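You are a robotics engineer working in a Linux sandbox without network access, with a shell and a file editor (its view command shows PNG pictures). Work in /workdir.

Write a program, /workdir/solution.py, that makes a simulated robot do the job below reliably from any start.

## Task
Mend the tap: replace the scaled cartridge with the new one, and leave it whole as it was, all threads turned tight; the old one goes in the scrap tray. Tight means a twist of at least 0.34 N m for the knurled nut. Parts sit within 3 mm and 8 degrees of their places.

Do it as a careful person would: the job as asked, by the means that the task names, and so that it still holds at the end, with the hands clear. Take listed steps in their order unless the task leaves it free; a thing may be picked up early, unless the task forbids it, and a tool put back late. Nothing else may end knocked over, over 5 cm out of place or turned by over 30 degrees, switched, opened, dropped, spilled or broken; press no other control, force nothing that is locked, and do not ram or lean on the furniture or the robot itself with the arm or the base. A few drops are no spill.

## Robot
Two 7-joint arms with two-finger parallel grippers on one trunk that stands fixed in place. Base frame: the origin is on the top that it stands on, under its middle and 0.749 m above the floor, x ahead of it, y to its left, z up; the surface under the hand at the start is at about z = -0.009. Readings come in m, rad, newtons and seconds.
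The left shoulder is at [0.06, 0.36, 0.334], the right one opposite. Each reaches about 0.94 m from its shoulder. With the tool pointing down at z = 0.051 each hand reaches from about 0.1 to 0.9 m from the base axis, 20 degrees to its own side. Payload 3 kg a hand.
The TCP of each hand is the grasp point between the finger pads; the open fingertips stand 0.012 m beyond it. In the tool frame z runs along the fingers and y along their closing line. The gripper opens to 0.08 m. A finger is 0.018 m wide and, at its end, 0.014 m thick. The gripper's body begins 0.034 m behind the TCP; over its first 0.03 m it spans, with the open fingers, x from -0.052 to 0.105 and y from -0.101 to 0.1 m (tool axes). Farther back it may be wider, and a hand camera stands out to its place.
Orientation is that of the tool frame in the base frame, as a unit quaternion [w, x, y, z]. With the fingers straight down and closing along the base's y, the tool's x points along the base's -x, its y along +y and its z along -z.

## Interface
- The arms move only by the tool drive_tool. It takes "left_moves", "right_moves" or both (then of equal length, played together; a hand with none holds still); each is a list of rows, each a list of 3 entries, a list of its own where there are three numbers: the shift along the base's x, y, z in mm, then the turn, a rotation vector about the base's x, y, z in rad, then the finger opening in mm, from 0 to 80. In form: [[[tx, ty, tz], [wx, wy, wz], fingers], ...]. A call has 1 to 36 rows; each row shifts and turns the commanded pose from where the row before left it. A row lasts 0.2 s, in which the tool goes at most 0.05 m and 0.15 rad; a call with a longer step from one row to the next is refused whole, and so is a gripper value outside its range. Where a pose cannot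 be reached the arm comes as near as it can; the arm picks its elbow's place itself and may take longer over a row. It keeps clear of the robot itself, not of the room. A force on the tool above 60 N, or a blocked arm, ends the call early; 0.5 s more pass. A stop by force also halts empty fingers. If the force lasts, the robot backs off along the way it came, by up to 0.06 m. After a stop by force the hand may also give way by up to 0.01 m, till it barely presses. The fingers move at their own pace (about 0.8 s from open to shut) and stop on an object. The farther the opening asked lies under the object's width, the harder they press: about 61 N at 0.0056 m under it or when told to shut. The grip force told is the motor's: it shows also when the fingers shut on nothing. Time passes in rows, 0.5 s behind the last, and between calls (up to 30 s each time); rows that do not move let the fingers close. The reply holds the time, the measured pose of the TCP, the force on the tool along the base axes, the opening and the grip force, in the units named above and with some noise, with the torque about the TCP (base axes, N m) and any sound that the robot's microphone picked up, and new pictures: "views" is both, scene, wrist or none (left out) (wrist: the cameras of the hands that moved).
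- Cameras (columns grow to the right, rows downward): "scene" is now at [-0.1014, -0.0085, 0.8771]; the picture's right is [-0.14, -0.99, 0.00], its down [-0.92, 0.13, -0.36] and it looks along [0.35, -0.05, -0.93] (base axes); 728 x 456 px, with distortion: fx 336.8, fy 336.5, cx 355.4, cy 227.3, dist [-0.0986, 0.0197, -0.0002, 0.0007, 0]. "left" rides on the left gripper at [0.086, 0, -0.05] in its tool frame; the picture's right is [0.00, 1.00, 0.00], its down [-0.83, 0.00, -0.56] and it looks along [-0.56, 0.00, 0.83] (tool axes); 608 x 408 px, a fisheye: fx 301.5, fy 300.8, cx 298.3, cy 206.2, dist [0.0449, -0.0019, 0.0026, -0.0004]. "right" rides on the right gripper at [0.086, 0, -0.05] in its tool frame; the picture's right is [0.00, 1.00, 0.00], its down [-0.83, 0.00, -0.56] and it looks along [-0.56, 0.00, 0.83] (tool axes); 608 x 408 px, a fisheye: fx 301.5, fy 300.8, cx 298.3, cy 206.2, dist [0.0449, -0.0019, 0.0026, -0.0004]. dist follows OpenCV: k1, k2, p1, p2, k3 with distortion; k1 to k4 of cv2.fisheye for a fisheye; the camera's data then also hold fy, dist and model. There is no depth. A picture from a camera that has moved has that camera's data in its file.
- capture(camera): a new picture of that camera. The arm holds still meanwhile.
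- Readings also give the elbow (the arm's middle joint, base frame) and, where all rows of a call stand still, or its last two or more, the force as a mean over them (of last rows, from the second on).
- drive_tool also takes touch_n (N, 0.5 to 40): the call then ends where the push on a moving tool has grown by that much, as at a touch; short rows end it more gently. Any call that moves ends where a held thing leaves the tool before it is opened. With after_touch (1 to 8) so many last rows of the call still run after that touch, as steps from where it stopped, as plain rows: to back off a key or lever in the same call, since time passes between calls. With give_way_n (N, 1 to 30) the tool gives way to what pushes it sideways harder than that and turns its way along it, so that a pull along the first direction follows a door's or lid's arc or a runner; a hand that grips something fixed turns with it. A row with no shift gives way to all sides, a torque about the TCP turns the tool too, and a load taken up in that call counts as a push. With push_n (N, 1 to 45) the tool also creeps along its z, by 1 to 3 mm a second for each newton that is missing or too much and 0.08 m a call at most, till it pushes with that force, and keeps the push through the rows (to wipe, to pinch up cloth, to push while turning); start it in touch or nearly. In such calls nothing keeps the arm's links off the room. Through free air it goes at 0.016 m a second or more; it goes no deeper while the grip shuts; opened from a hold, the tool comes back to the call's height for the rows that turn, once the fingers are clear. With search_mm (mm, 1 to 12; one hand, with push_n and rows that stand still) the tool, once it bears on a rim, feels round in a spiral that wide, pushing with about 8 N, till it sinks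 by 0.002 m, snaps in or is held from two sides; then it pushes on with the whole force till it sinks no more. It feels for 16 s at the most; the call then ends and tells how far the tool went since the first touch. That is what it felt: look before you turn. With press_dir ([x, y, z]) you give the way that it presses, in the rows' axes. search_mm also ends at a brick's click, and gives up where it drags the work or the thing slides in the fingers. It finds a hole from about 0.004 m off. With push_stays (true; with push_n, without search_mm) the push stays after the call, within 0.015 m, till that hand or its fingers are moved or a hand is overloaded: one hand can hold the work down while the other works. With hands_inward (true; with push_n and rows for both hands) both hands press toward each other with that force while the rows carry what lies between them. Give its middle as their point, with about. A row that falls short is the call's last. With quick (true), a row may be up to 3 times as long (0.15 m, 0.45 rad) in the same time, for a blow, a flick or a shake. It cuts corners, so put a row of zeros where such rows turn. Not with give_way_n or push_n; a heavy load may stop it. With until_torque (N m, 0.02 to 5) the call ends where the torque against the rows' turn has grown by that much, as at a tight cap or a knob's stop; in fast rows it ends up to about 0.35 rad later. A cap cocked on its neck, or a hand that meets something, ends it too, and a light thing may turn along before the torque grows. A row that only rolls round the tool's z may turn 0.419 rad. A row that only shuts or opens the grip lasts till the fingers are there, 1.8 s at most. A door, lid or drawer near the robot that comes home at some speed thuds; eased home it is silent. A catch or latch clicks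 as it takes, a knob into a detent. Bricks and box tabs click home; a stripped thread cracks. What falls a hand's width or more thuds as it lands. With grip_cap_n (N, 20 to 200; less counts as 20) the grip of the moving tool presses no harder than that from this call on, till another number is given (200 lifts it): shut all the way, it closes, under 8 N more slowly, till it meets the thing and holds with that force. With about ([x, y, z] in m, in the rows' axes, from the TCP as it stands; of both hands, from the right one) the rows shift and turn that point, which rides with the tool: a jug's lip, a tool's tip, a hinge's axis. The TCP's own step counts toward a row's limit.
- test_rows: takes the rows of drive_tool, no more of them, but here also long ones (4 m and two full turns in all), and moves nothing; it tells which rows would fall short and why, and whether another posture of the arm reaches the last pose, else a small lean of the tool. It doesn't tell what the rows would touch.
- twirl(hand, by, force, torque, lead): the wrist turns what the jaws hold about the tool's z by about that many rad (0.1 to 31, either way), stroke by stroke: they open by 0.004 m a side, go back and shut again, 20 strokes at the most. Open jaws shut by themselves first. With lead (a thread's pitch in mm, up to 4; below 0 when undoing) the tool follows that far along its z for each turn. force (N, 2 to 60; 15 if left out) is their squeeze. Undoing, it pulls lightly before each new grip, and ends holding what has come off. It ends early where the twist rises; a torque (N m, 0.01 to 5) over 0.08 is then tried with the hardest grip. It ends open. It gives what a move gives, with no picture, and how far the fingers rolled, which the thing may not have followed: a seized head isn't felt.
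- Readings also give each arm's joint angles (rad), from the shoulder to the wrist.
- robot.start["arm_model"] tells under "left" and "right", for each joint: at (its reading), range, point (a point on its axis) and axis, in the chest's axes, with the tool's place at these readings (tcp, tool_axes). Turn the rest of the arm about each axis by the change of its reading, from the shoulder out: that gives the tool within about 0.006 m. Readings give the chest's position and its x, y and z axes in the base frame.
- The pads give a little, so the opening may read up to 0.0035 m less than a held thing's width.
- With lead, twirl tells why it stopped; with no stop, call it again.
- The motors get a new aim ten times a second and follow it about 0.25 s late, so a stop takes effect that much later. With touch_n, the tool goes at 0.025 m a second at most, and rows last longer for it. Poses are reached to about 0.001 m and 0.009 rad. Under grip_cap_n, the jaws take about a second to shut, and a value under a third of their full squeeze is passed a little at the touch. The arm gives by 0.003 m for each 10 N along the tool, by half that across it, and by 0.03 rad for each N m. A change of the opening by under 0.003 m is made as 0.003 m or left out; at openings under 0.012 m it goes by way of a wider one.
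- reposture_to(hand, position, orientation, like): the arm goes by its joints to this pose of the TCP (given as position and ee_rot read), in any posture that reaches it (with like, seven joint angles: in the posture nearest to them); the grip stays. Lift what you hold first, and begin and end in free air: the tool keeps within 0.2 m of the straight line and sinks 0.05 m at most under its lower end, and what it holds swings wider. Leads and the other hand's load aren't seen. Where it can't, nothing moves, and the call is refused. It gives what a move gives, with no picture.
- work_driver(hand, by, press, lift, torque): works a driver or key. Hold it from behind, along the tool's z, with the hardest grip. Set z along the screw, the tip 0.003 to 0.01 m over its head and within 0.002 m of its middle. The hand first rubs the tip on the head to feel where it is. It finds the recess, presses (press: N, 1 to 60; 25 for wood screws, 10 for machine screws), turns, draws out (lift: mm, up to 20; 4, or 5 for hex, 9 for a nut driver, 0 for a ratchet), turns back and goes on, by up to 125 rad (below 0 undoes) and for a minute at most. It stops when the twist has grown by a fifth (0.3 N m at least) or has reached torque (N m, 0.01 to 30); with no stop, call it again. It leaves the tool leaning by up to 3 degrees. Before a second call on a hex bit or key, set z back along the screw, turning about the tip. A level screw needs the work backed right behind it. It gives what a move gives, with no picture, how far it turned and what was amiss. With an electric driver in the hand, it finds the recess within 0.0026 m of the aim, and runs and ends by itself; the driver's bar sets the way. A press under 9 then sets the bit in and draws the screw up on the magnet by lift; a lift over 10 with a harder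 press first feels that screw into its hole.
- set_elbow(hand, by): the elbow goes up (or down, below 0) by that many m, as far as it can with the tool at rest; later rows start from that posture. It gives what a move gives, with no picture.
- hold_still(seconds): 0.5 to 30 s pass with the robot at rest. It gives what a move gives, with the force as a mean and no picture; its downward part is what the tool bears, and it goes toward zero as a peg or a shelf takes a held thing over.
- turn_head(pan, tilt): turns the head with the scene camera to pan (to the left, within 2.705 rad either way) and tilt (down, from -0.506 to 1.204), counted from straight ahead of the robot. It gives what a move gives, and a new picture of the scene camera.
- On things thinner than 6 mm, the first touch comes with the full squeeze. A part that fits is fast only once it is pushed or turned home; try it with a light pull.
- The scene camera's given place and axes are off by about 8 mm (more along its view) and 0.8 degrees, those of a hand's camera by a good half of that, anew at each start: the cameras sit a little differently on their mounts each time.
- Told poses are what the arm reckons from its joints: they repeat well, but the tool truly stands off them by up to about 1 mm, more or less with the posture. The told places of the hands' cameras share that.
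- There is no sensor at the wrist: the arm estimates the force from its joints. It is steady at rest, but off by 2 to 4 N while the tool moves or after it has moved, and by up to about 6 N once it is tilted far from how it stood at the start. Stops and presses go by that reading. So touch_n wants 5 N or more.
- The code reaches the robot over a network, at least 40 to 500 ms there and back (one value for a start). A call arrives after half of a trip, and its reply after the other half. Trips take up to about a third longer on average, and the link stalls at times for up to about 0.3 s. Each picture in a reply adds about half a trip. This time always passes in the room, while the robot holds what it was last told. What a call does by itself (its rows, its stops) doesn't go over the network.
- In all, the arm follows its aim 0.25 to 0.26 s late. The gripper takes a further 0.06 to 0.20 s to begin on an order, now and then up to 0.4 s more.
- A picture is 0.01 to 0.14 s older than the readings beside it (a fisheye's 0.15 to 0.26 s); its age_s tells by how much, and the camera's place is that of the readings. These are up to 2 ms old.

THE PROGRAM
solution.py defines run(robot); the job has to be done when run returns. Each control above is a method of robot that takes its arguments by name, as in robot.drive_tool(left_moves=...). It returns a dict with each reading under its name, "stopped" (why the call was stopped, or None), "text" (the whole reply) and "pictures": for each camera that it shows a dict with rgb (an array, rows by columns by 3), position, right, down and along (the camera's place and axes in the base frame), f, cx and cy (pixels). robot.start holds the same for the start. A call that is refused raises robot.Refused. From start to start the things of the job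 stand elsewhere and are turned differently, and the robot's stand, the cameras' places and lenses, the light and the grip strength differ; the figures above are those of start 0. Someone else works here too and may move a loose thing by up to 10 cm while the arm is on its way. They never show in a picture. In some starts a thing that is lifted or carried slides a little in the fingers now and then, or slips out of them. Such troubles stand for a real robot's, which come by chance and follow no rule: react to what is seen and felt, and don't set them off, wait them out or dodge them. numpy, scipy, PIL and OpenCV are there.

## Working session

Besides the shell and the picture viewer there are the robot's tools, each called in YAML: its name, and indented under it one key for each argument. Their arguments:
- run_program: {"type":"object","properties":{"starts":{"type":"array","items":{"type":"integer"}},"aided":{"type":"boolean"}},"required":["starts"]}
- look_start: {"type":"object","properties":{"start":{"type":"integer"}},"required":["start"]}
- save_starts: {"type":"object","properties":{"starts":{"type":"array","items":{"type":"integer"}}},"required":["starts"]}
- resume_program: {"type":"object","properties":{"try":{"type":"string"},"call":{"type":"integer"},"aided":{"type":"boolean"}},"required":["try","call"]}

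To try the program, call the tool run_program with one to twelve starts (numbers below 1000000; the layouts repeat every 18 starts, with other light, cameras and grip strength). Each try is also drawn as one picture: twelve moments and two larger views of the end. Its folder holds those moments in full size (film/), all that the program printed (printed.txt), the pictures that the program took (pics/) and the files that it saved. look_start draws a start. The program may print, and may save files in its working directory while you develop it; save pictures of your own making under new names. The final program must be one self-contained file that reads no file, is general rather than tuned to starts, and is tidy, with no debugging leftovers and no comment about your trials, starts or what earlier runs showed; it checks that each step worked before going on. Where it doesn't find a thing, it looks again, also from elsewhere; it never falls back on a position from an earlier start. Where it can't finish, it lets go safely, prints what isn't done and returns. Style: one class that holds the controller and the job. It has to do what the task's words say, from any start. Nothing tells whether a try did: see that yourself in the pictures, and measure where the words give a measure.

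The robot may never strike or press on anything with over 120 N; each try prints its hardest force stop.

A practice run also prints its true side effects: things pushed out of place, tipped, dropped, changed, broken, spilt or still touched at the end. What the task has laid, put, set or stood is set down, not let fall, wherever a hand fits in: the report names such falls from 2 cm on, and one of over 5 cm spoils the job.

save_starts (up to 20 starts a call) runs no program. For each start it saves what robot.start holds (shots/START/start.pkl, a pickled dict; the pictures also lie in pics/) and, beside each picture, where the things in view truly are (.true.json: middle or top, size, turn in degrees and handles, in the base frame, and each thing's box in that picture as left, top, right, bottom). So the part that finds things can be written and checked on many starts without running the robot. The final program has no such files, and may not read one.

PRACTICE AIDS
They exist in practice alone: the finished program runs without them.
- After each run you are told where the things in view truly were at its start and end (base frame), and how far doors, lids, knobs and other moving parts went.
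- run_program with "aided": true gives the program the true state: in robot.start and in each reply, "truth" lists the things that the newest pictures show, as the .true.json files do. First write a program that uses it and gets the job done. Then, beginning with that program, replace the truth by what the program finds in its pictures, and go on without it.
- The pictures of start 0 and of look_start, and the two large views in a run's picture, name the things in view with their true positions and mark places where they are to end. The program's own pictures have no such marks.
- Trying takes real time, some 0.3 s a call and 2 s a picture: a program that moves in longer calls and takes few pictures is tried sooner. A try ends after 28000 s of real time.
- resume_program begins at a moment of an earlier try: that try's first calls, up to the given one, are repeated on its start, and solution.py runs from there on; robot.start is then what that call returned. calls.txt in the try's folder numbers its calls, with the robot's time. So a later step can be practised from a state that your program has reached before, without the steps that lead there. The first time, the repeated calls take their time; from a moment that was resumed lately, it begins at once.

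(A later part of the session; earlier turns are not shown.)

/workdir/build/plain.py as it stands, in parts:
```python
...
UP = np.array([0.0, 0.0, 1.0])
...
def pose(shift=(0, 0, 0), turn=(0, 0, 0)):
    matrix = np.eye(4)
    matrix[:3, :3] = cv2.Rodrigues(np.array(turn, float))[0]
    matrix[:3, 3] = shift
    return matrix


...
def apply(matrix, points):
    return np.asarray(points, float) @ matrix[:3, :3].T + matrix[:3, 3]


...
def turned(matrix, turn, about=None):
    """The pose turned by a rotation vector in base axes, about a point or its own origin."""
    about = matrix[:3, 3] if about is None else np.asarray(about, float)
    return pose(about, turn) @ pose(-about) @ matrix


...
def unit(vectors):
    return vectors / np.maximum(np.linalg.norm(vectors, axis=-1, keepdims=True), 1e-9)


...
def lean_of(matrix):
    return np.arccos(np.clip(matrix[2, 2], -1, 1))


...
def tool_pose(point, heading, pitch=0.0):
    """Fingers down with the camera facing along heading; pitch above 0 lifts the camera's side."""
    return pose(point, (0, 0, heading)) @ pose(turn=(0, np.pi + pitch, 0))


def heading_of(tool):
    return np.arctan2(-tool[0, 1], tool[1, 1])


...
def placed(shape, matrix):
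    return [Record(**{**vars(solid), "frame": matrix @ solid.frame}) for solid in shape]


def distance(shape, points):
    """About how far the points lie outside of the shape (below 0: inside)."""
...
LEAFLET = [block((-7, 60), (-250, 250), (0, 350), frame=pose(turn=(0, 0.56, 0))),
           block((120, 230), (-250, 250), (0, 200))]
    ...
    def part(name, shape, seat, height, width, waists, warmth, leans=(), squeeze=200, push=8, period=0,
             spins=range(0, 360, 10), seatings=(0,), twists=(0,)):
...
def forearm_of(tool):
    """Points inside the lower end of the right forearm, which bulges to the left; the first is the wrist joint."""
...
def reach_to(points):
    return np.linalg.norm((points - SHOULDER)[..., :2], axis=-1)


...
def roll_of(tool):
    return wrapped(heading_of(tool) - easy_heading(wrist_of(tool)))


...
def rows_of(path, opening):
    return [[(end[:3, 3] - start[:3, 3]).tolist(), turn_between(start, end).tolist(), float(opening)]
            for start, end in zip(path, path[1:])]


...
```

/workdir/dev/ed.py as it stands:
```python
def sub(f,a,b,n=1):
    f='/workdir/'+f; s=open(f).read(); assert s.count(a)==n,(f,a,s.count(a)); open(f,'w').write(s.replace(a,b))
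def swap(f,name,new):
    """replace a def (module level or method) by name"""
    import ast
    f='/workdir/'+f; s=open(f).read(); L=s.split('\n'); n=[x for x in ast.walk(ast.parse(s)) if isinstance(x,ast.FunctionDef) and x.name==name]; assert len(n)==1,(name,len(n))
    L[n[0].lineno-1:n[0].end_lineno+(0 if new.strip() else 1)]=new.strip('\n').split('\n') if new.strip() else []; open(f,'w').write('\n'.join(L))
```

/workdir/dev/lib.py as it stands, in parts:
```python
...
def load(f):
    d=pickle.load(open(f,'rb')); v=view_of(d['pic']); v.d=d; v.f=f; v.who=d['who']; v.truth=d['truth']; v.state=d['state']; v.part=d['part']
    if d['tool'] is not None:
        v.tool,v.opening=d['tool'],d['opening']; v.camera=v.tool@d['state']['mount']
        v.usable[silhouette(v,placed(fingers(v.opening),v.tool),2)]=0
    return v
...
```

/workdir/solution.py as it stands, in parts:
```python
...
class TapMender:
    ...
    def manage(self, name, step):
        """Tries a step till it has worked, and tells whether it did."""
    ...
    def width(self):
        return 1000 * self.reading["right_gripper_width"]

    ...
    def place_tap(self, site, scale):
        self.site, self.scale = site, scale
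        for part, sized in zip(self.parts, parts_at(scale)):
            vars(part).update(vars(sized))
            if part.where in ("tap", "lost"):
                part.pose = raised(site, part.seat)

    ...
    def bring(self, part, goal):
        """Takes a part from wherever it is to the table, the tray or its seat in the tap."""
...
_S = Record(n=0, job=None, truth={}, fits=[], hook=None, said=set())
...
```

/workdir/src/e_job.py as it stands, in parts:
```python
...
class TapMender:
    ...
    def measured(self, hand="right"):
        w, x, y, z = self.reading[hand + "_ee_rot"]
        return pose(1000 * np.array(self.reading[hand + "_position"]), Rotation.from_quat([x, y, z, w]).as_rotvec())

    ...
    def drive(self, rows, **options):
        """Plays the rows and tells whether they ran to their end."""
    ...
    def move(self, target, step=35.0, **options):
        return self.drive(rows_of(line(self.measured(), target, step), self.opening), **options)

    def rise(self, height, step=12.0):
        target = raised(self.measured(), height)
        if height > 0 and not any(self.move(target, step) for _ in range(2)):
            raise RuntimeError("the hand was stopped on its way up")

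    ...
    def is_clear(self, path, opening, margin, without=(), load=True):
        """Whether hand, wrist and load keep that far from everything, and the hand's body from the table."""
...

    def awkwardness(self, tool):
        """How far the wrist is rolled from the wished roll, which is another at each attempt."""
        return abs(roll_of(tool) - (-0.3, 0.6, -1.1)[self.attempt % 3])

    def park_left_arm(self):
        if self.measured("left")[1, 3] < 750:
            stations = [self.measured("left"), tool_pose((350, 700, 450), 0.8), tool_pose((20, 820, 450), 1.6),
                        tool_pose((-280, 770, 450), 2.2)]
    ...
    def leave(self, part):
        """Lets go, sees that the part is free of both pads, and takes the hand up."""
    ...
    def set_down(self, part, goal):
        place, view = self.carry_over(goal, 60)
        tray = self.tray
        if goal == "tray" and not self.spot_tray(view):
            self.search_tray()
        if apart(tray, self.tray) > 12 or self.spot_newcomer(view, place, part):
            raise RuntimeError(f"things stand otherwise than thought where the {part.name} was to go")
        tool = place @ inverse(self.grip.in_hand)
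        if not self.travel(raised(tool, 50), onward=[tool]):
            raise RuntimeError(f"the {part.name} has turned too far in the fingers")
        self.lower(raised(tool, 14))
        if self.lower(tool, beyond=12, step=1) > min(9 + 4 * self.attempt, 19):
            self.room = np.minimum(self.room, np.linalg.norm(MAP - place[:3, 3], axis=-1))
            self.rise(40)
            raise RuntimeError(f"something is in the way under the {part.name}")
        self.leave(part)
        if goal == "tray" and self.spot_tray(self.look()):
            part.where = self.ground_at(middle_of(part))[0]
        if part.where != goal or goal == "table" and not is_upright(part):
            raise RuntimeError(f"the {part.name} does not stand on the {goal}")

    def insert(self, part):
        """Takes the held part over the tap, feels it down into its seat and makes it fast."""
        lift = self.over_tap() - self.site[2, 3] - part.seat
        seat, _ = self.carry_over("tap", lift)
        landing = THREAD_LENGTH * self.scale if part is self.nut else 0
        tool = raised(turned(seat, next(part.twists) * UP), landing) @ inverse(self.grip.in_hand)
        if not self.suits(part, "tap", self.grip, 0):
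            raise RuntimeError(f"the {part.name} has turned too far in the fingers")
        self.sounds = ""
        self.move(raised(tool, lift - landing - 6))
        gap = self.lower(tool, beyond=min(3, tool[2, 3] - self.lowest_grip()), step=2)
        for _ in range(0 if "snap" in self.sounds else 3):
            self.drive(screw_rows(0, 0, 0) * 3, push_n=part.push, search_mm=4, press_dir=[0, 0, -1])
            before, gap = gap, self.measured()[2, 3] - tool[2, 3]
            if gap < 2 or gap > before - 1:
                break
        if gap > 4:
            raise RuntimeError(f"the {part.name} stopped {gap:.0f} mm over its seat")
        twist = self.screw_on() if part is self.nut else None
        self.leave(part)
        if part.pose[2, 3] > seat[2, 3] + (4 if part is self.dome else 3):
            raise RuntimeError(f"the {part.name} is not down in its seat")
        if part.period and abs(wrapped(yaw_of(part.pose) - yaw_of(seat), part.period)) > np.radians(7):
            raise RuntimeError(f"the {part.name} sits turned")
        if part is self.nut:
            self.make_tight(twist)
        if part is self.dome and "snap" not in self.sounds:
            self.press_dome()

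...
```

```bash
cd /workdir && cat src/c_see.py
```

```text
# ---------------------------------------------------------------- pictures

MAP_STEP = 4.0
MAP = grid(np.arange(-100, 960, MAP_STEP), np.arange(-720, 660, MAP_STEP), [0.0])[:, :, 0]
WORK_AREA = (MAP[..., 0] > 0) & (MAP[..., 0] < 680) & (np.abs(MAP[..., 1]) < 520)


def told_camera(picture):
    axes = np.stack([picture["right"], picture["down"], picture["along"]], 1)
    return pose(1000 * np.array(picture["position"]), Rotation.from_matrix(axes).as_rotvec())


def view_of(picture):
    """A picture as brightness, redness and blueness, on log scales so that shade leaves the last two alone."""
    smooth = cv2.GaussianBlur(np.asarray(picture["rgb"], np.float32), (0, 0), 0.7)
    red, green, blue = np.moveaxis(np.log(smooth + 25), -1, 0)
    usable = np.zeros(red.shape, np.float32)
    usable[4:-4, 4:-4] = 1
    if picture["model"] == "fisheye":
        rows, columns = np.indices(red.shape)
        usable *= np.hypot(columns - picture["cx"], rows - picture["cy"]) < 1.08 * picture["f"]
    return Record(lens=picture, camera=told_camera(picture), usable=usable, edge_maps=None,
                  tones=np.dstack([(red + green + blue) / 3, red - green, blue - green]))


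def project(view, points):
    """Pixels of points that are given in the camera's frame."""
    lens = view.lens
    x, y, z = np.moveaxis(points, -1, 0)
    k = lens["dist"]
    if lens["model"] == "fisheye":
        radius = np.maximum(np.hypot(x, y), 1e-9)
        angle = np.arctan2(radius, z)
        gain = angle * np.polyval([*k[::-1], 1], np.minimum(angle, 1.5) ** 2) / radius
        u, v = x * gain, y * gain
    else:
        x, y = x / np.maximum(z, 1), y / np.maximum(z, 1)
        square = x * x + y * y
        gain = np.polyval([k[4], k[1], k[0], 1], square)
        u = x * gain + 2 * k[2] * x * y + k[3] * (square + 2 * x * x)
        v = y * gain + 2 * k[3] * x * y + k[2] * (square + 2 * y * y)
    return np.stack([lens["f"] * u + lens["cx"], lens["fy"] * v + lens["cy"]], -1)


def pixels_of(view, points):
    return project(view, apply(inverse(view.camera), points))


def sample(image, pixels):
    flat = pixels.reshape(len(pixels), -1, 2).astype(np.float32)
    values = cv2.remap(image, flat, None, cv2.INTER_LINEAR, borderMode=cv2.BORDER_REPLICATE)
    return values.reshape(pixels.shape[:-1] + image.shape[2:])


def lookup(layer, points):
    """The values that a layer of the table's map has at the points."""
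    return sample(layer, (points - MAP[0, 0])[..., 1::-1] / MAP_STEP)


def silhouette(view, shape, border):
    """The pixels that a shape in the base frame covers, with a border round them."""
    mask = np.zeros(view.usable.shape, np.uint8)
    for solid in shape:
        rims = apply(solid.frame, np.linspace(*corners(solid), 9)).reshape(-1, 3)
        points = apply(inverse(view.camera), np.r_[rims, skin([solid], 40)])
        points = points[points[:, 2] > 0]
        if len(points):
            cv2.fillConvexPoly(mask, cv2.convexHull(np.clip(project(view, points), -3000, 3000).astype(np.int32)), 1)
    return cv2.dilate(mask, np.ones((2 * border + 1,) * 2, np.uint8)) > 0


def table_map(view, height):
    """The picture laid out on a level plane, with its colours told against that of the table."""
    pixels = pixels_of(view, MAP + height * UP)
    tones, seen = sample(view.tones, pixels), sample(view.usable, pixels) > 0.9
    middle = seen & WORK_AREA
    known = tones[middle if middle.any() else ...].reshape(-1, 3)
    order = np.argsort(known[:, 1] - known[:, 2])
    light, red, blue = np.moveaxis(tones - np.median(known[order[:len(order) // 2]], 0), -1, 0)
    warmth = red - blue
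    bare = seen & (np.abs(cv2.blur(warmth, (3, 3))) < 0.13) & (np.abs(light) < 0.5)
    return Record(seen=seen, bare=bare, light=light, red=red * seen, warmth=warmth * seen)


def find_table(room):
    """The part of the map that the table covers, and the pose of the wall along its far edge."""
    _, labels, stats, _ = cv2.connectedComponentsWithStats((room > 12).astype(np.uint8))
    areas = stats[1:, cv2.CC_STAT_AREA]
    if not len(areas):
        raise RuntimeError("the table is not to be seen")
    bare = np.isin(labels, 1 + np.flatnonzero(areas > 0.15 * areas.max()))
    top = cv2.fillConvexPoly(np.zeros(room.shape, np.uint8), cv2.convexHull(cv2.findNonZero(bare.astype(np.uint8))), 1)
    edges = []
    for yaw in np.radians(range(-35, 36)):
        depths = MAP[bare] @ [np.cos(yaw), np.sin(yaw), 0]
        edges.append((np.sum(depths > depths.max() - 15), pose(turn=yaw * UP) @ pose((depths.max() + 12, 0, 0))))
    return cv2.erode(top, np.ones((9, 9)), borderValue=0), best_of(edges)[1]


def best_stamp(patches, yaws):
    """Where on the table map the masks best fill their rectangles: (mask, x range, y range, weight) each."""
    size = int(max(np.hypot(np.abs(x).max(), np.abs(y).max()) for _, x, y, _ in patches) / MAP_STEP) + 1
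    offsets = MAP_STEP * grid(np.arange(-size, size + 1), np.arange(-size, size + 1), [0])[:, :, 0]
    found = []
    for yaw in yaws:
        u, v, _ = np.moveaxis(apply(pose(turn=(0, 0, -yaw)), offsets), -1, 0)
        score = 0
        for mask, x, y, weight in patches:
            kernel = ((u > x[0]) & (u < x[1]) & (v > y[0]) & (v < y[1])).astype(np.float32)
            score += weight * cv2.filter2D(mask.astype(np.float32), -1, kernel / kernel.sum(),
                                           borderType=cv2.BORDER_CONSTANT)
        found.append((score.max(), pose(MAP.reshape(-1, 3)[score.argmax()], (0, 0, yaw))))
    return best_of(found)


def find_rectangle(mask, bare, half_length, half_width):
    """The pose of a rectangle of the mask with bare table round it, or None."""
    x, y = np.array([-half_length, half_length]), np.array([-half_width, half_width])
    mask, outer = mask & WORK_AREA, [-20, 20]
    score, place = best_stamp([(mask * 1.0 - 0.6 * bare, x, y, 1), (bare * 1.0 - 0.5 * mask, x + outer, y + outer, 1)],
                              np.radians(np.arange(0, 180, 3)))
    return place if score > 0.4 else None


def find_board(table):
    return find_rectangle((table.warmth > 0.36) & (table.red < 0.44), table.bare, 75, 55)


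def find_tray(table):
    return find_rectangle(table.red > 0.44, table.bare, 63, 48)


def find_leaflet(table):
    """The middle of the leaflet's lower edge, with x toward its back, or None."""
    paper, across = (table.warmth > 0.11) & (table.light > -0.15), (-215, 215)
    score, place = best_stamp([(paper, (0, 40), across, 1), (paper, (40, 300), across, 1), (table.bare, (-30, 0), across, 1),
                               (table.bare, (0, 40), (215, 290), 0.3), (table.bare, (0, 40), (-290, -215), 0.3)],
                              np.radians(np.arange(-36, 37, 2)))
    return place if score > 2.3 else None


def visible_edges(view, shape, place, covers=()):
    """Points and tangents, in the shape's frame, of those edges that the camera can see."""
    points, tangents = outline(shape, apply(inverse(place), view.camera[:3, 3]))
    there = apply(place, points)
    seen = sample(view.usable, pixels_of(view, there)) > 0.9
    seen[seen] = ~hidden(placed(shape, place) + list(covers), there[seen], view.camera[:3, 3])
    return points[seen], tangents[seen]


def traced(view, points, tangents):
    """Pixels and picture normals of edge points that are given in the camera's frame."""
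    pixels = project(view, points)
    along = unit(project(view, points + 0.1 * tangents) - pixels)
    return pixels, along[:, ::-1] * [1, -1]


def edge_maps(view):
    """For twelve directions: how clearly an edge with that normal runs by each pixel."""
    if view.edge_maps is None:
        tones = view.tones * np.float32([1, 1.5, 1.5])
        du, dv = cv2.Sobel(tones, -1, 1, 0) / 4, cv2.Sobel(tones, -1, 0, 1) / 4
        uu, uv, vv = (cv2.blur((a * b).sum(-1), (3, 3)) for a, b in ((du, du), (du, dv), (dv, dv)))
        faint = 0.04 ** 2 + 2 * np.percentile(uu + vv, 30)
        view.edge_maps = np.array([
            np.maximum(((uu - vv) * np.cos(angle) + 2 * uv * np.sin(angle)) / (uu + vv + faint), 0) ** 2 * view.usable
            for angle in np.arange(12) * np.pi / 6], np.float32)
    return view.edge_maps


def edge_layers(view, place, points, tangents):
    """Pixels of edge points that are given in the frame of a pose, and the edge map that goes with each."""
    matrix = inverse(view.camera) @ place
    pixels, normals = traced(view, apply(matrix, points), tangents @ matrix[:3, :3].T)
    return pixels, np.rint(np.arctan2(normals[:, 1], normals[:, 0]) * 12 / np.pi).astype(int)


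def edge_strength(view, pixels, layers):
    columns, rows = np.moveaxis(np.clip(np.rint(pixels).astype(int), 0, np.array(view.usable.shape[::-1]) - 1), -1, 0)
    return edge_maps(view)[layers % 12, rows, columns]


def edge_hits(view, shape, place, shifts, covers):
    """How many of the shape's edge points meet an edge at each of the shifts, and how many show apart."""
    points, tangents = visible_edges(view, shape, place, covers)
    if len(points) < 20:
        return np.zeros(len(shifts)), 0
    pixels, layers = edge_layers(view, place, points, tangents)
    slopes = pixels_of(view, apply(place, points) + np.eye(3)[:, None]) - pixels
    shares = 1 / KDTree(pixels).query_ball_point(pixels, 1.2 * view.lens["f"] / apart(view.camera, place), return_length=True)
    return edge_strength(view, pixels + np.tensordot(shifts, slopes, 1), layers) @ shares, shares.sum()


def match(views, shape, places, ways, covers=()):
    """The best of the poses, each tried with shifts of up to the given vectors either way, and its score."""
    step = min(2.5 * apart(view.camera, places[0]) / view.lens["f"] for view in views)
    shares = grid(*(np.linspace(-1, 1, 2 * int(np.linalg.norm(way) / step) + 3) for way in ways))
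    shifts, finds = shares.reshape(-1, len(ways)) @ np.array(ways, float), [(0.0, places[0])]
    for place in places:
        hits, counts = zip(*(edge_hits(view, shape, place, shifts, covers) for view in views))
        scores = sum(hits) / (sum(counts) + 15)
        finds.append((scores.max(), shifted(place, shifts[scores.argmax()])))
    return best_of(finds)


def wall_merit(view, part, place, covers):
    """What the part's wall adds to the merit of a pose: streaks along its axis count for it, a wrong colour against."""
    points = skin(part.shape[:2], 6)
    there, points = apply(place, points), points * [0.85, 0.85, 1]
    seen = sample(view.usable, pixels_of(view, there)) > 0.9
    seen &= ~hidden(placed(part.shape, place) + covers, there, view.camera[:3, 3])
    if not seen.any():
        return 0
    pixels, layers = edge_layers(view, place, points[seen], UP)
    streaks = np.mean(edge_strength(view, pixels, layers) - edge_strength(view, pixels, layers + 6))
    warmth = np.median(sample(view.tones, pixels) @ [0, 1, -1])
    return 0.3 * streaks - min(abs(warmth - np.clip(warmth, *part.warmth)), 0.25)


def appraise(views, part, place, spread, covers, doubt):
    """Refines a pose of the part; gives how well edges, colour and room bear it out, and the pose."""
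    place, support = fit_pose(views, part.shape, place, spread, covers)
    score, _ = match(views, part.shape, [place], [UP], covers)
    overlaps = distance(covers, apply(place, part.skin)).min() < -4
    wall = np.mean([wall_merit(view, part, place, covers) for view in views])
    return (score + support) / 2 + wall - doubt * (1 + overlaps), place


def best_of(finds):
    return max(finds, key=lambda find: find[0])


def clutter(view, known, top, level):
    """Points over the table's top where edges of all directions crowd outside of the known shape, the plainest first."""
    eye, points = view.camera[:3, 3], MAP + (level + 22) * UP
    over_top = lookup(top, eye + (points - eye) * (eye[2] - level) / (eye[2] - level - 22))
    pixels, unknown = pixels_of(view, points), ~silhouette(view, known, 4)
    layers = (sample(cv2.blur(layer * unknown, (5, 5)) * view.usable, pixels) for layer in edge_maps(view)[::3])
    crowd = np.min([cv2.GaussianBlur(layer * over_top, (0, 0), 14 / MAP_STEP) for layer in layers], 0)
    peaks = (crowd == cv2.dilate(crowd, np.ones((11, 11)))) & (crowd > 0.012)
    return MAP[peaks][np.argsort(-crowd[peaks])]


def nearest_edges(view, pixels, normals, reach):
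    """For each pixel: how far along its normal the likeliest edge lies, and how clear it is."""
    offsets = np.arange(-reach - 1.5, reach + 1.6, 0.5)
    along = np.array([-1.5, 0, 1.5])[:, None] * (normals[:, ::-1] * [1, -1])[:, None, None]
    tones = sample(view.tones, pixels[:, None, None] + offsets[:, None, None] * normals[:, None, None] + along).mean(2)
    strength = np.linalg.norm((tones[:, 4:] - tones[:, :-4]) * [1, 1.5, 1.5], axis=-1)
    before, middle, after = strength[:, :-2], strength[:, 1:-1], strength[:, 2:]
    merit = np.sqrt(middle) * np.exp(-0.5 * (offsets[3:-3] / (0.8 * reach)) ** 2)
    merit *= (middle >= before) & (middle > after)
    best = np.arange(len(pixels)), merit.argmax(1)
    a, b, c = before[best], middle[best], after[best]
    fine = np.clip(0.25 * (c - a) / np.maximum(2 * b - a - c, 1e-9), -0.25, 0.25)
    return offsets[3:-3][best[1]] + fine, (merit[best] > 0) * b ** 2 / (b ** 2 + 0.07 ** 2)


def fit_edges(edges, spread, reaches):
    """Finds the parameters that lay model edges on those of the pictures.

    edges(parameters) gives (view, points, tangents, placing) entries, where
    placing(parameters) is the matrix from the points' frame to the camera's.
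    spread tells how far from 0 each parameter is likely to be. Also gives the
    share of the points that found an edge.
    """
    spread = np.asarray(spread, float)
    x, support = np.zeros(len(spread)), []
    for reach in reaches:
        entries = [entry for entry in edges(x * spread) if len(entry[1])]
        for _ in range(3):
            normal, pull, support = np.eye(len(x)), -x, [0] * 10
            for view, points, tangents, placing in entries:
                matrix = placing(x * spread)
                pixels, normals = traced(view, apply(matrix, points), tangents @ matrix[:3, :3].T)
                miss, clear = nearest_edges(view, pixels, normals, reach)
                nudged = np.array([apply(placing((x + step) * spread), points) for step in 1e-3 * np.eye(len(x))])
                slopes = ((project(view, nudged) - pixels) * normals).sum(-1) / 1e-3
                weights = clear / (1 + (miss / (0.35 * reach)) ** 2)
                normal = normal + (slopes * weights) @ slopes.T
                pull = pull + (slopes * weights) @ miss
                support.extend(clear * (np.abs(miss) < 1))
            x = x + np.linalg.solve(normal, pull)
    return x * spread, np.mean(support)


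def fit_pose(views, shape, start, spread, covers=(), frame=None, reaches=(4, 2.5, 2)):
    """Refines a pose by shifts along and turns about the axes of frame; gives it with its support."""
    frame = pose(start[:3, 3]) if frame is None else frame

    def place(x):
        return frame @ pose(x[:3], x[3:]) @ inverse(frame) @ start

    def edges(x):
        return [(view, *visible_edges(view, shape, place(x), covers),
                 lambda x, view=view: inverse(view.camera) @ place(x)) for view in views]

    change, support = fit_edges(edges, spread, reaches)
    return place(change), support


def find_mount(view, opening):
    """The hand camera's mount, roughly: where it must sit to show the dark finger pads as it does."""
    shifts = grid(*[np.arange(-18, 18.1, 1.2)] * 3).reshape(-1, 1, 3)

    def brightness(*patches):
        points = np.concatenate([grid(*patch).reshape(-1, 3) for patch in patches]) + [0, opening / 2, 0]
        points = np.r_[points, points * [1, -1, 1]]
        return sample(view.tones[..., 0], project(view, apply(inverse(CAMERA_MOUNT), points - shifts)))

    pads = brightness(([9], [2, 7.5], [-3, 2, 8]), ([-8, 0], [2, 5], [-4.5]), ([-4], [0.5], [-2, 4]))
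    around = brightness(([9], [10.5, 12], [-2, 2, 7]), ([9], [2, 7], [11]), ([-10], [2, 5], [-6.5]), ([-7], [-2], [-2, 4]))
    contrast = np.minimum(around - pads.mean(1, keepdims=True), 0.5).mean(1) - pads.std(1)
    return shifted(CAMERA_MOUNT, shifts[contrast.argmax(), 0])


def calibrate(sightings, mount, site, scale, reaches):
    """Finds the hand camera's mount and the tap's place and size together.

    sightings pairs each view with the shape, in the tap's frame, that it shows.
    """
    def mounted(x):
        return mount @ pose(x[:3], x[3:6])

    def sited(x):
        return site @ pose(x[6:9], (0, 0, x[9]))

    def edges(x):
        entries = []
        for view, shape in sightings:
            view.camera = view.tool @ mounted(x)
            entries.append((view, *pad_edges(view.opening), lambda x: inverse(mounted(x))))
            entries.append((view, *visible_edges(view, scaled(shape, scale), sited(x)),
                            lambda x, view=view: inverse(view.tool @ mounted(x)) @ sited(x)
                            @ np.diag([1 + x[10]] * 3 + [1])))
        return entries

    change, support = fit_edges(edges, [2, 2, 2, 0.008, 0.008, 0.008, 5, 5, 5, 0.03, 0.03], reaches)
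    return mounted(change), sited(change), scale * (1 + change[10]), support
```

```bash
cd /workdir && grep -n "leant" runs/04[1459]*/log.txt runs/039*/log.txt | cut -c1-330; grep -v '   match\|   test\|   fit' runs/049_start87/log.txt | grep -B14 -A8 -m1 "leant" | cut -c1-260
```

```text
runs/041_start51/log.txt:200: 215.2 pick>lower>move [438.1, -397.0, 12.1] h59.9 l0.2 F[-0.6, 0.1, -1.0] Tz0.00 w58.3 ['the right forearm leant on something, up to 21 N', 'stopped in row 19 : the arm was blocked']
runs/041_start51/log.txt:201:Trouble* 215 pick>lower>move the right forearm leant on something, up to 21 N
runs/041_start51/log.txt:219: 231.7 set_down>lower>move [428.6, -400.1, 13.7] h59.9 l0.3 F[-1.0, -0.3, -0.7] Tz-0.03 w35.0 ['the right forearm leant on something, up to 16 N', 'stopped in row 10 : the arm was blocked']
runs/041_start51/log.txt:220:Trouble* 232 set_down>lower>move the right forearm leant on something, up to 16 N
runs/041_start51/log.txt:222: 232.7 set_down>lower>move [428.8, -399.9, 12.7] h59.9 l0.3 F[0.7, -0.5, -0.4] Tz-0.01 w35.0 ['the right forearm leant on something, up to 31 N', 'stopped in row 2 : the arm was blocked']
runs/041_start51/log.txt:223:Trouble* 233 set_down>lower>move the right forearm leant on something, up to 31 N
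runs/041_start51/log.txt:225: 233.9 set_down>lower>move [429.0, -399.5, 12.2] h60.0 l0.2 F[0.5, 0.0, 0.8] Tz0.00 w35.0 ['the right forearm leant on something, up to 8 N', 'stopped in row 3 : the force on the tool changed by as much as was asked']
runs/041_start51/log.txt:226:Trouble* 234 set_down>lower>move the right forearm leant on something, up to 8 N
runs/049_start87/log.txt:525: 291.0 set_down>travel [414.9, -496.6, 85.7] h-0.3 l56.9 F[-1.2, -1.6, -1.1] Tz-0.15 w53.1 ([-2.377, -0.997, 2.094, 2.059, 0.417, 1.583, -0.717], ['the right forearm leant on something, up to 48 N', 'hardest press of base, trunk or arm so far: 32 N', 'stopped in row 2 : the arm was blocked (forearm o
runs/049_start87/log.txt:526:Trouble* 291 set_down>travel the right forearm leant on something, up to 48 N
 258.9 straighten_arm>travel [247.8, 5.9, 381.4] h108.0 l0.5 F[-0.5, -0.3, -2.5] Tz-0.38 w78.5 ([2.391, -0.97, -0.976, 2.335, -0.747, 1.52, -0.133], [])
 261.4 straighten_arm>align_arm [247.6, 6.2, 381.6] h108.2 l0.3 F[-2.2, -1.4, -0.6] Tz0.00 w78.5 ([1.51, -0.482, -0.361, 2.395, -0.175, 1.211, -0.641], [])
 269.8 approach>go_above>travel [416.1, -500.9, 93.9] h0.8 l31.2 F[0.0, 0.6, -1.9] Tz-0.18 w78.5 ([-2.04, -0.367, 1.826, 2.756, 2.159, 0.504, -2.206], [])
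 270.8 approach>look [416.1, -500.7, 94.2] h0.8 l31.2 F[0.0, 0.5, -1.9] Tz-0.18 w78.5 
   SEE ground v[21] dome cover 0.56 [410.3, -502.0, 27.5] l90 ('TRUE', [0.41, -0.502, 0.027], 90)
 272.9 pick>move [415.3, -502.2, 86.7] h-0.3 l31.7 F[-0.1, 0.4, -1.2] Tz-0.08 w78.5 
 277.5 pick>lower>move [415.8, -502.3, 31.0] h-0.2 l31.6 F[-0.7, 0.8, -2.1] Tz-0.21 w78.5 
 279.6 pick>set_fingers [415.6, -502.2, 31.0] h-0.2 l31.6 F[-0.7, 0.6, -2.1] Tz-0.21 w53.5 
   grip force 18.0
 281.3 pick>take>rise>move [414.9, -502.2, 47.1] h-0.3 l31.6 F[-0.1, 1.7, -5.2] Tz-0.25 w53.1 
 282.5 lift_clear>rise>move [415.0, -501.9, 61.2] h-0.2 l31.6 F[-1.6, 1.7, -5.5] Tz-0.24 w53.1 
 287.8 set_down>carry_over>travel [412.3, -496.4, 91.8] h-0.0 l57.4 F[-1.7, -1.2, -0.7] Tz-0.16 w53.1 ([-2.365, -0.986, 2.084, 2.07, 0.403, 1.59, -0.719], [])
 288.8 set_down>carry_over>look [412.2, -496.5, 91.7] h-0.0 l57.4 F[-1.8, -1.4, -0.8] Tz-0.17 w53.1 
   GRIP dome cover moved [ 0.   -0.    1.42] turned [ 0. -0.  0.]
 291.0 set_down>travel [414.9, -496.6, 85.7] h-0.3 l56.9 F[-1.2, -1.6, -1.1] Tz-0.15 w53.1 ([-2.377, -0.997, 2.094, 2.059, 0.417, 1.583, -0.717], ['the right forearm leant on something, up to 48 N', 'hardest press of base, trunk or arm so far: 32 N', 'stopped 
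Trouble* 291 set_down>travel the right forearm leant on something, up to 48 N
Trouble* 291 set_down>travel stopped in row 2 : the arm was blocked (forearm on something outside)
Trouble: the arm was stopped on its way
 293.4 set_down>carry_over>travel [412.1, -496.7, 91.5] h-40.1 l57.7 F[-0.5, -1.2, -1.5] Tz-0.12 w53.1 ([-2.611, -0.997, 2.07, 2.011, 0.731, 1.854, -0.408], ['hardest press of base, trunk or arm so far: 32 N'])
 294.4 set_down>carry_over>look [412.2, -496.4, 91.3] h-40.0 l57.5 F[-0.7, -1.3, -1.5] Tz-0.10 w53.1 ['hardest press of base, trunk or arm so far: 32 N']
   GRIP dome cover moved [ 0. -0.  0.] turned [0. 0. 0.]
 296.2 set_down>travel [411.5, -496.1, 81.3] h-40.0 l57.0 F[-1.1, -1.6, -0.7] Tz-0.20 w53.1 ([-2.611, -1.011, 2.08, 2.016, 0.747, 1.831, -0.412], ['hardest press of base, trunk or arm so far: 32 N'])
 299.4 set_down>lower>move [411.8, -495.5, 46.1] h-39.9 l57.2 F[-2.3, -1.6, -0.8] Tz-0.25 w53.1 ['hardest press of base, trunk or arm so far: 32 N']
```

```bash
cd /workdir && cp -r src /tmp/src_049 && cat dev/ed.py dev/t3.py dev/drop.py dev/callat.sh dev/lib.py
```

```text
def sub(f,a,b,n=1):
    f='/workdir/'+f; s=open(f).read(); assert s.count(a)==n,(f,a,s.count(a)); open(f,'w').write(s.replace(a,b))
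def swap(f,name,new):
    """replace a def (module level or method) by name"""
    import ast
    f='/workdir/'+f; s=open(f).read(); L=s.split('\n'); n=[x for x in ast.walk(ast.parse(s)) if isinstance(x,ast.FunctionDef) and x.name==name]; assert len(n)==1,(name,len(n))
    L[n[0].lineno-1:n[0].end_lineno+(0 if new.strip() else 1)]=new.strip('\n').split('\n') if new.strip() else []; open(f,'w').write('\n'.join(L))
exec(open('dev/lib.py').read())
def job_of(f):
    v=load(f); j=TapMender(Record(start=None)); st=v.state
    for k in st: k!='parts' and setattr(j,k,st[k])
    j.place_tap(j.site,j.scale)
    if j.top is None or j.top.shape!=MAP.shape[:2] or int(f.split('/')[-2][:3])<33:
        sc=next(x for x in map(load,files(f.split('/')[-2])[:4]) if x.lens['model']!='fisheye'); t=table_map(sc,j.site[2,3])
        j.room=MAP_STEP * cv2.distanceTransform(cv2.medianBlur(t.bare.astype(np.uint8), 3), cv2.DIST_L2, 5); j.top,j.wall=find_table(j.room)
    for p,(T,w) in zip(j.parts,st['parts']): p.pose,p.where=T,w
    j.held=next((p for p in j.parts if p.where=='hand'),None)
    return j,v
if __name__=='__main__':
    j,v=job_of('runs/019_start0/v054.pkl'); print(v.who,j.held.name,P6(j.leaflet),P6(j.tray),[(p.name,p.where,P6(p.pose)) for p in j.parts])
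    for h in (0,30,60,100,150,200,250,300):
        T=raised(v.tool,h); print(h,j.is_clear([T],50,13), distance(placed(LEAFLET,j.leaflet),apply(T,skin(HAND,14))).min())
        w=wrist_of(T); print(w, distance(placed(LEAFLET,j.leaflet),w))

# ---- practice hook: lets parts fall on their way, to exercise the recovery
DROP = {('lever', 0): .25, ('dome cover', 0): .25, ('stop ring', 0): .15, ('knurled nut', 0): .25, ('old cartridge', 0): .4, ('new cartridge', 1): .5, ('knurled nut', 1): .4, ('stop ring', 1): .3, ('dome cover', 1): .5, ('lever', 1): .7}
TRIES = 8
def hook(j):
    rng = np.random.default_rng(int(1e4 * j.reading['pictures']['scene']['f']) % 10**6); done = set(); drive = TapMender.drive
    def drive2(s, rows, **o):
        who = [x.name for x in _tb.extract_stack()]
        key = s.held and (s.held.name, int('insert' in who))
        if s.held and who[-3:-1] == ['carry_over', 'travel'] and key not in done:
            done.add(key)
            if rng.random() < DROP.get(key, 0):
                k = int(rng.integers(0, min(len(rows), 33))); w = s.width() + 14
                print('DROP', key, k, 'of', len(rows))
                s.reading = s.robot.drive_tool(right_moves=rows[:k] + [[a, b, w] for a, b, _ in (rows[k:k + 2] + screw_rows(0, 0, 0))])
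                return drive(s, screw_rows(0, 0, 0))
        return drive(s, rows, **o)
    TapMender.drive = drive2
    look = TapMender.look; limit = [0]; manage = TapMender.manage
    def look2(s):
        if _S.n > limit[0]: raise StopIteration_()
        return look(s)
    class StopIteration_(Exception): pass
    def manage2(s, name, step): limit[0] = _S.n + 70; return manage(s, name, step)
    TapMender.look, TapMender.manage = look2, manage2
    try: j.work()
    except StopIteration_: print('Not done: gave up', _S.part)
_S.hook = hook
#!/bin/bash
# callat.sh run clock
grep " $2 s " /workdir/runs/$1/calls.txt
import sys,glob,pickle,json,time,os
exec(compile(''.join(open(f).read() for f in sorted(glob.glob('/workdir/src/*.py'))),'/workdir/build/plain.py','exec'))
np.set_printoptions(precision=2,suppress=True,linewidth=190)
def sheet(ims,out,cols=4):
    ims=list(ims)
    while len(ims)%cols: ims.append(ims[0]*0)
    cv2.imwrite(out,np.vstack([np.hstack(ims[i:i+cols]) for i in range(0,len(ims),cols)])[...,::-1])
def overlay(v,shape,T,covers=(),size=320,pad=14,text=''):
    P=visible_edges(v,shape,T,covers)[0]; p=pixels_of(v,apply(T,P)) if len(P) else np.array([[0,0],[608,408.]])
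    c=(p.min(0)+p.max(0))/2; k=size/((p.max(0)-p.min(0)).max()+2*pad); k=-k if v.lens['model']=='fisheye' else k
    A=np.array([[k,0,size/2-k*c[0]],[0,k,size/2-k*c[1]]]); im=cv2.warpAffine(np.asarray(v.lens['rgb']),A,(size,size),flags=cv2.INTER_CUBIC)
    for q in p@A[:,:2].T+A[:,2]: cv2.circle(im,(int(q[0]*16),int(q[1]*16)),12,(0,255,0),-1,cv2.LINE_AA,4)
    cv2.putText(im,text,(2,12),0,0.42,(255,255,0),1,cv2.LINE_AA)
    return im
def P6(T): return np.r_[T[:3,3],np.degrees([yaw_of(T),lean_of(T)])]
def load(f):
    d=pickle.load(open(f,'rb')); v=view_of(d['pic']); v.d=d; v.f=f; v.who=d['who']; v.truth=d['truth']; v.state=d['state']; v.part=d['part']
    if d['tool'] is not None:
        v.tool,v.opening=d['tool'],d['opening']; v.camera=v.tool@d['state']['mount']
        v.usable[silhouette(v,placed(fingers(v.opening),v.tool),2)]=0
    return v
def who(f): return pickle.load(open(f,'rb'))['who']
def files(run): return sorted(glob.glob(f'/workdir/runs/{run}/v*.pkl'))
def last_state(run): return pickle.load(open(files(run)[-1],'rb'))['state']
def draw(v,items,k=1.0):
    im=cv2.resize(np.asarray(v.lens['rgb']),None,fx=k,fy=k,interpolation=cv2.INTER_CUBIC)
    for P,col in items:
        if len(P):
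            for q in (pixels_of(v,P)+0.5)*k-0.5: cv2.circle(im,(int(q[0]*16),int(q[1]*16)),12,col,-1,cv2.LINE_AA,4)
    return np.ascontiguousarray(im[::-1,::-1]) if v.lens['model']=='fisheye' else im
NAMES={'lever': 'tap lever', 'stop ring': 'scald stop ring', 'old cartridge': 'scaled cartridge'}
ORDER=['lever','dome cover','stop ring','knurled nut','old cartridge','new cartridge']
GOOD=['018_start1','018_start2']+[f'019_start{s}' for s in (0,3,4,6,7,8,17)]
def index(runs):
    out=[]
    for run in runs:
        c=f'/workdir/runs/{run}/index.pk'
        if not os.path.exists(c):
            L=[]
            for f in files(run):
                d=pickle.load(open(f,'rb')); d.pop('pic'); d['state'].pop('room',0); d['state'].pop('top',0); L.append(dict(d,f=f,run=run))
            pickle.dump(L,open(c,'wb'))
        out+=pickle.load(open(c,'rb'))
    return out
def part_of(name,scale): return parts_at(scale)[ORDER.index(name)]
def true_pose(truth,name,scale):
    t=truth.get(NAMES.get(name,name))
    if not t: return None
    c=np.array(t['centre'])*1000; off={'lever':(34,0,17),'dome cover':(0,0,22.5),'stop ring':(0,0,4.25),'knurled nut':(0,0,13.6)}.get(name,(0,0,38.7))
    return pose(c,(0,0,np.radians(t['yaw'])))@pose(turn=(0,np.radians(t['tilt'])*(name=='lever'),0))@pose(-np.array(off)*scale)
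```

```bash
cd /workdir && cat > /tmp/e1.py <<'EOF'
exec(open('/workdir/dev/ed.py').read())
swap('src/e_job.py','awkwardness','''
    def awkwardness(self, tool):
        """Grows as the wrist nears leaflet or shoulder, or rolls from the wished roll, which is another at each attempt."""
        forearm = forearm_of(tool)
        room = min(distance(placed(LEAFLET, self.leaflet), forearm).min(), 160) / 40 + min(reach_to(forearm[0]), 350) / 60
        return abs(roll_of(tool) - (-0.3, 0.6, -1.1)[self.attempt % 3]) - room
''')
sub('src/e_job.py','''            raise RuntimeError(f"something is in the way under the {part.name}")
        self.leave(part)
''','''            raise RuntimeError(f"something is in the way under the {part.name}")
        if part is self.lever and part.pose[2, 0] < -0.6:
            self.ease_over(part)
        self.leave(part)
''')
sub('src/e_job.py','''    def insert(self, part):
''','''    def ease_over(self, part):
        """Lays the lever, which is propped on its handle's tip, down on its foot; it pivots between the pads."""
        points, hub = apply(part.pose, part.skin), part.holds[1][0] * UP
        tip, axis = points[points[:, 2].argmin()], unit(np.cross(part.pose[:3, 2], UP))
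        arc = [turned(part.pose, angle * axis, tip) for angle in np.linspace(0, lean_of(part.pose) - 0.35, 20)]
        path = [tool_pose(apply(place, hub), heading_of(self.measured())) @ pose(-apply(self.grip.in_hand, hub))
                for place in arc]
        if not self.is_clear(path, self.grip.opening, 5, load=False):
            self.rise(40)
            raise RuntimeError(f"there is no room to lay the {part.name} down")
        self.move(path[0], push_n=10, press_dir=[0, 0, -1], grip_cap_n=20)
        self.drive(rows_of(path, 0))
        part.pose = arc[-1]

    def insert(self, part):
''')
EOF
python3 /tmp/e1.py; for r in "038_start1 80.4" "038_start7 1466.8" "038_start11 783.4" "038_start5 71.4"; do set -- $r; echo $r; dev/callat.sh $1 $2 | cut -c1-200; done; ls dev; grep -v '   match\|   test\|   fit' runs/038_start1/log.txt | grep -B8 -A6 "^  80.4" | cut -c1-200
```

```text
038_start1 80.4
29 80.4 s drive_tool
038_start7 1466.8
577 1466.8 s drive_tool
038_start11 783.4
387 783.4 s drive_tool
038_start5 71.4
29 71.4 s drive_tool
a_geom.py
after.py
arm.py
ba.py
ba2.py
ba3.pk
ba3.py
base.py
cal012.npy
callat.sh
col.py
crops.py
ctx.sh
drop.py
e1.py
e10.py
e11.py
e12.py
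e13.py
e2.py
e3.py
e4.py
e5.py
e6.py
e7.py
e8.py
e9.py
ed.py
leaf.py
lib.py
m1.py
m2.py
m3.py
m4.py
m5.py
m6.py
meas.py
park.py
s1.py
s2.py
scenes.py
sheet.py
slides.py
slips.py
t1.py
t10.py
t11.py
t12.py
t13.py
t14.py
t15.py
t16.py
t17.py
t2.py
t20.py
t21.py
t22.py
t22b.py
t23.py
t24.py
t3.py
t4.py
t5.py
t6.py
t7.py
t8.py
t9.py
wrap.py
   grip force 50.0
  68.0 pick>look [268.1, 82.7, 146.7] h80.5 l0.1 F[-0.9, 0.3, 0.8] Tz-0.09 w42.6 
  70.0 pick>take>rise>move [268.1, 82.5, 162.7] h80.5 l0.1 F[0.5, -1.0, -0.8] Tz0.13 w42.6 
  71.2 lift_clear>rise>move [268.5, 82.2, 184.1] h80.5 l0.1 F[-1.5, -1.9, -0.2] Tz-0.03 w42.6 
DROP ('lever', 0) 15 of 17
  76.1 set_down>carry_over>travel [364.9, -79.3, 70.7] h99.8 l0.3 F[-0.1, -2.0, 8.8] Tz0.09 w56.4 ([0.618, 0.209, 0.11, 2.67, -0.068, 0.262, -0.951], ['heard: thud'])
Trouble* 76 set_down>carry_over>travel heard: thud
  77.9 set_down>carry_over>travel [364.8, -79.0, 70.6] h100.0 l0.6 F[-0.2, -1.4, 7.9] Tz-0.13 w20.5 ([0.611, 0.209, 0.117, 2.672, -0.059, 0.257, -0.96], [])
  80.4 set_down>carry_over>travel>let_go>set_fingers [364.9, -78.9, 70.9] h100.0 l0.6 F[-0.7, -0.5, -0.8] Tz-0.03 w66.0 ([0.609, 0.208, 0.117, 2.672, -0.061, 0.257, -0.96], [])
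Trouble: the lever slipped out of the fingers
  81.6 approach>look [364.9, -78.9, 70.9] h100.0 l0.6 F[-0.9, -0.7, -0.7] Tz-0.03 w66.0 
   SEE ground v[8] lever 0.15 [366.2, -65.3, 8.9] l0 ('TRUE', [0.361, 0.004, 0.004], 176)
   SEE ground v[8] lever 0.52 [362.1, -31.3, 4.6] l176 ('TRUE', [0.361, 0.004, 0.004], 176)
  92.4 approach>go_above>travel [361.7, -32.0, 71.5] h-60.3 l43.5 F[-0.9, -0.7, -1.8] Tz-0.16 w66.0 ([0.489, 0.323, 0.155, 2.48, 1.302, 0.735, 0.511], [])
  93.4 approach>look [361.4, -31.6, 71.3] h-60.2 l43.3 F[-0.7, -0.8, -1.1] Tz-0.09 w66.0 
```

```bash
cd /workdir && cat > dev/mkhook.py <<'EOF'
# mkhook.py out part goal  clock:run:v ...
import sys,pickle,zlib,base64
out,part,goal=sys.argv[1:4]; D={}
for a in sys.argv[4:]:
    c,r,v=a.split(':'); st=pickle.load(open(f'runs/{r}/v{int(v):03d}.pkl','rb'))['state']; st['room']=st['room'].round().astype('int16'); D[float(c)]=st
b=base64.b64encode(zlib.compress(pickle.dumps(D))).decode()
open(out,'w').write(f'''
import zlib as _z, base64 as _b
_D = _pk.loads(_z.decompress(_b.b64decode("{b}")))
def hook(j):
    st = _D[min(_D, key=lambda c: abs(c - j.reading['clock']))]
    for k in st: k != 'parts' and setattr(j, k, st[k])
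    j.room = j.room.astype(np.float32)
    j.place_tap(j.site, j.scale); j.sightings = [None]; j.opening = j.width()
    for p, (T, w) in zip(j.parts, st['parts']): p.pose, p.where = T, w
    j.held = next((p for p in j.parts if p.where == 'hand'), None)
    if j.held: j.opening = 0
    def step():
        if j.attempt == 0: raise RuntimeError('skip')
        if _S.n > 30: return
        j.bring(j.{part}, "{goal}")
    j.manage('test', step)
_S.hook = hook
''')
EOF
python3 dev/mkhook.py /tmp/hook.py lever table 80.4:038_start1:8 1466.8:038_start7:110 783.4:038_start11:67 71.4:038_start5:8 && ./mk /tmp/hook.py && ls -la solution.py
```

```text
1593 build/plain.py
-rw-r--r-- 1 agent agent 169063 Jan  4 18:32 solution.py
```

resume_program:
  try: "038_start1"
  call: 29
  aided: true

```text
start 1: the program ran to its end; ended at 142 s after 23 calls; force stops 0; side effects: none; picture: runs/050_start1/film.png
truly, at the start (base frame, m): new cartridge middle [0.193, 0.189, 0.029], turned 167.0 degrees; tap lever middle [0.263, 0.049, 0.147], turned -99.0 degrees; dome cover middle [0.269, 0.082, 0.106], turned -99.0 degrees; scrap top [0.203, -0.19, -0.005], turned -98.0 degrees; mixer tap leaflet middle [0.597, 0.141, 0.121], turned -86.0 degrees
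truly, at the end (base frame, m): new cartridge middle [0.193, 0.189, 0.029], turned 167.0 degrees; tap lever middle [0.364, -0.108, 0.008], turned 151.0 degrees; dome cover middle [0.269, 0.082, 0.106], turned -99.0 degrees; scaled cartridge middle [0.269, 0.082, 0.111], turned -99.0 degrees; scrap top [0.203, -0.19, -0.005], turned -98.0 degrees; scrap tray middle [0.203, -0.19, 0.004], turned -98.0 degrees; mixer tap leaflet middle [0.597, 0.141, 0.121], turned -86.0 degrees
Trouble: skip
cpu 8 s, pictures 5
```

```bash
cd /workdir && grep -v '   match\|   test\|   fit' runs/050_start1/log.txt | cut -c1-220
```

```text
Trouble: skip
  81.6 approach>look [364.9, -79.0, 70.6] h99.9 l0.6 F[-0.8, -0.7, -0.7] Tz-0.03 w66.0 
   SEE ground v[0] lever 0.14 [366.4, -65.3, 8.9] l0 ('TRUE', [0.361, 0.004, 0.004], 176)
   SEE ground v[0] lever 0.52 [362.2, -31.6, 4.5] l176 ('TRUE', [0.361, 0.004, 0.004], 176)
  92.1 approach>go_above>travel [360.8, -31.5, 71.0] h-60.0 l43.7 F[-1.4, -0.1, -0.9] Tz-0.05 w66.0 ([0.489, 0.325, 0.157, 2.478, 1.302, 0.738, 0.506], [])
  93.1 approach>look [360.7, -31.6, 71.2] h-60.0 l43.6 F[-1.3, -0.1, -1.0] Tz-0.03 w66.0 
   SEE ground v[0, 1] lever 0.59 [361.7, -30.1, 3.5] l176 ('TRUE', [0.361, 0.004, 0.004], 176)
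  96.5 pick>move [362.5, -31.4, 65.2] h-60.1 l43.1 F[-0.5, 0.6, -1.0] Tz0.09 w66.0 
 100.9 pick>lower>move [362.5, -29.5, 11.6] h-60.6 l42.9 F[-0.6, -0.5, -0.2] Tz-0.11 w66.0 
 102.8 pick>set_fingers [362.5, -29.6, 11.7] h-60.6 l42.9 F[-0.7, -1.2, 1.1] Tz-0.06 w42.2 
   grip force 50.1
 104.6 pick>take>rise>move [362.2, -29.0, 28.5] h-60.6 l42.9 F[0.3, -1.0, -2.0] Tz0.07 w42.2 
 105.7 lift_clear>rise>move [361.4, -29.2, 41.5] h-60.4 l42.9 F[-2.0, -1.1, -2.8] Tz-0.08 w42.2 
 114.7 set_down>carry_over>travel [365.4, -76.1, 131.4] h99.3 l48.3 F[-2.2, 1.8, -1.8] Tz-0.01 w42.2 ([-1.026, 0.833, 1.422, 2.822, 0.4, 0.038, -1.864], [])
 116.2 set_down>carry_over>travel [365.8, -81.6, 132.1] h119.7 l60.3 F[0.0, 1.0, -1.1] Tz0.12 w42.2 ([-1.051, 0.93, 1.292, 2.642, 0.229, 0.543, -2.047], [])
 117.3 set_down>carry_over>look [365.8, -81.5, 131.9] h120.1 l60.2 F[-0.2, 1.6, -1.3] Tz0.11 w42.2 
   GRIP lever moved [ 0. -0.  0.] turned [ 0.  0. -0.]
 119.3 set_down>travel [363.7, -79.7, 122.7] h119.7 l60.2 F[-1.4, 0.6, -1.3] Tz-0.06 w42.2 ([-1.025, 0.944, 1.262, 2.642, 0.222, 0.518, -2.058], [])
 122.7 set_down>lower>move [364.0, -80.0, 86.3] h120.2 l60.2 F[-1.6, 0.9, -1.7] Tz0.04 w42.2 
 127.6 set_down>lower>move [364.6, -79.8, 68.4] h120.2 l60.4 F[-1.7, 0.5, -0.3] Tz-0.18 w42.2 ['stopped in row 21 : the force on the tool changed by as much as was asked']
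 130.2 set_down>ease_over>move [363.9, -77.5, 67.0] h120.3 l0.6 F[-0.5, -1.9, 7.4] Tz0.15 w41.6 
 134.8 set_down>ease_over [391.4, -123.3, 3.3] h120.3 l0.3 F[-1.1, -4.5, 12.0] Tz0.10 w41.6 
 137.1 set_down>leave>let_go>set_fingers [391.3, -123.3, 3.3] h120.3 l0.3 F[-1.2, -0.6, 0.7] Tz0.01 w65.7 
 138.1 set_down>leave>look [391.3, -123.3, 3.3] h120.3 l0.3 F[-1.4, -0.6, 0.6] Tz0.02 w65.7 
   SEE ground v[3] lever 0.40 [393.7, -124.5, 8.6] l0 ('TRUE', [0.364, -0.108, 0.008], 0)
 141.2 set_down>leave>rise>move [391.5, -123.2, 61.8] h120.3 l0.3 F[0.1, -0.9, -1.0] Tz0.02 w65.7 
 142.2 set_down>leave>look [391.3, -123.2, 61.4] h120.4 l0.2 F[0.2, -1.1, -0.6] Tz0.02 w65.7 
   SEE ground v[4] lever 0.56 [393.5, -124.8, 8.6] l0 ('TRUE', [0.364, -0.108, 0.008], 0)
Done: test
cpu 8 s, pictures 5
```

resume_program:
  try: "038_start5"
  call: 29
  aided: true

```text
start 5: the program ran to its end; ended at 340 s after 110 calls; force stops 0; side effects: mt lever is still touched; picture: runs/051_start5/film.png
truly, at the start (base frame, m): new cartridge middle [0.242, 0.225, 0.038], turned -68.0 degrees; tap lever middle [0.255, 0.058, 0.16], turned -88.0 degrees; dome cover middle [0.253, 0.093, 0.118], turned -88.0 degrees; scrap top [0.265, -0.113, 0.001], turned -92.0 degrees; mixer tap leaflet middle [0.547, -0.026, 0.126], turned -74.0 degrees; scrap tray middle [0.265, -0.113, 0.011], turned -92.0 degrees
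truly, at the end (base frame, m): new cartridge middle [0.242, 0.225, 0.038], turned -68.0 degrees; tap lever middle [0.417, -0.16, 0.092], turned -12.0 degrees; dome cover middle [0.253, 0.093, 0.118], turned -88.0 degrees; scaled cartridge middle [0.253, 0.093, 0.124], turned -88.0 degrees; scrap top [0.265, -0.113, 0.001], turned -92.0 degrees; scrap tray middle [0.265, -0.113, 0.011], turned -92.0 degrees; mixer tap leaflet middle [0.547, -0.026, 0.126], turned -74.0 degrees
Trouble: skip
Trouble: the hand could not get at the lever
Trouble: there is no room to lay the lever down
cpu 44 s, pictures 16
```

resume_program:
  try: "038_start11"
  call: 387
  aided: true

```text
start 11: the program ran to its end; ended at 849 s after 28 calls; force stops 1, the hardest at 66 N; side effects: none; picture: runs/052_start11/film.png
truly, at the start (base frame, m): new cartridge middle [0.318, 0.234, 0.036], turned 9.0 degrees; tap lever middle [0.232, 0.086, 0.155], turned -86.0 degrees; dome cover middle [0.23, 0.12, 0.114], turned -86.0 degrees; scrap top [0.209, -0.193, 0.001], turned -105.0 degrees; mixer tap leaflet middle [0.492, 0.173, 0.131], turned -86.0 degrees
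truly, at the end (base frame, m): new cartridge middle [0.23, 0.121, 0.119], turned 95.0 degrees; tap lever middle [0.26, -0.058, 0.014], turned 132.0 degrees; dome cover middle [0.23, 0.12, 0.114], turned -92.0 degrees; scaled cartridge middle [0.199, -0.192, 0.04], turned 10.0 degrees; scrap top [0.209, -0.193, 0.001], turned -105.0 degrees; scrap tray middle [0.209, -0.193, 0.01], turned -105.0 degrees; mixer tap leaflet middle [0.492, 0.173, 0.131], turned -86.0 degrees
Trouble: skip
Trouble* 844 set_down>ease_over stopped in row 19 : the force on the tool passed its limit at 66 N (the readin
cpu 10 s, pictures 5
```

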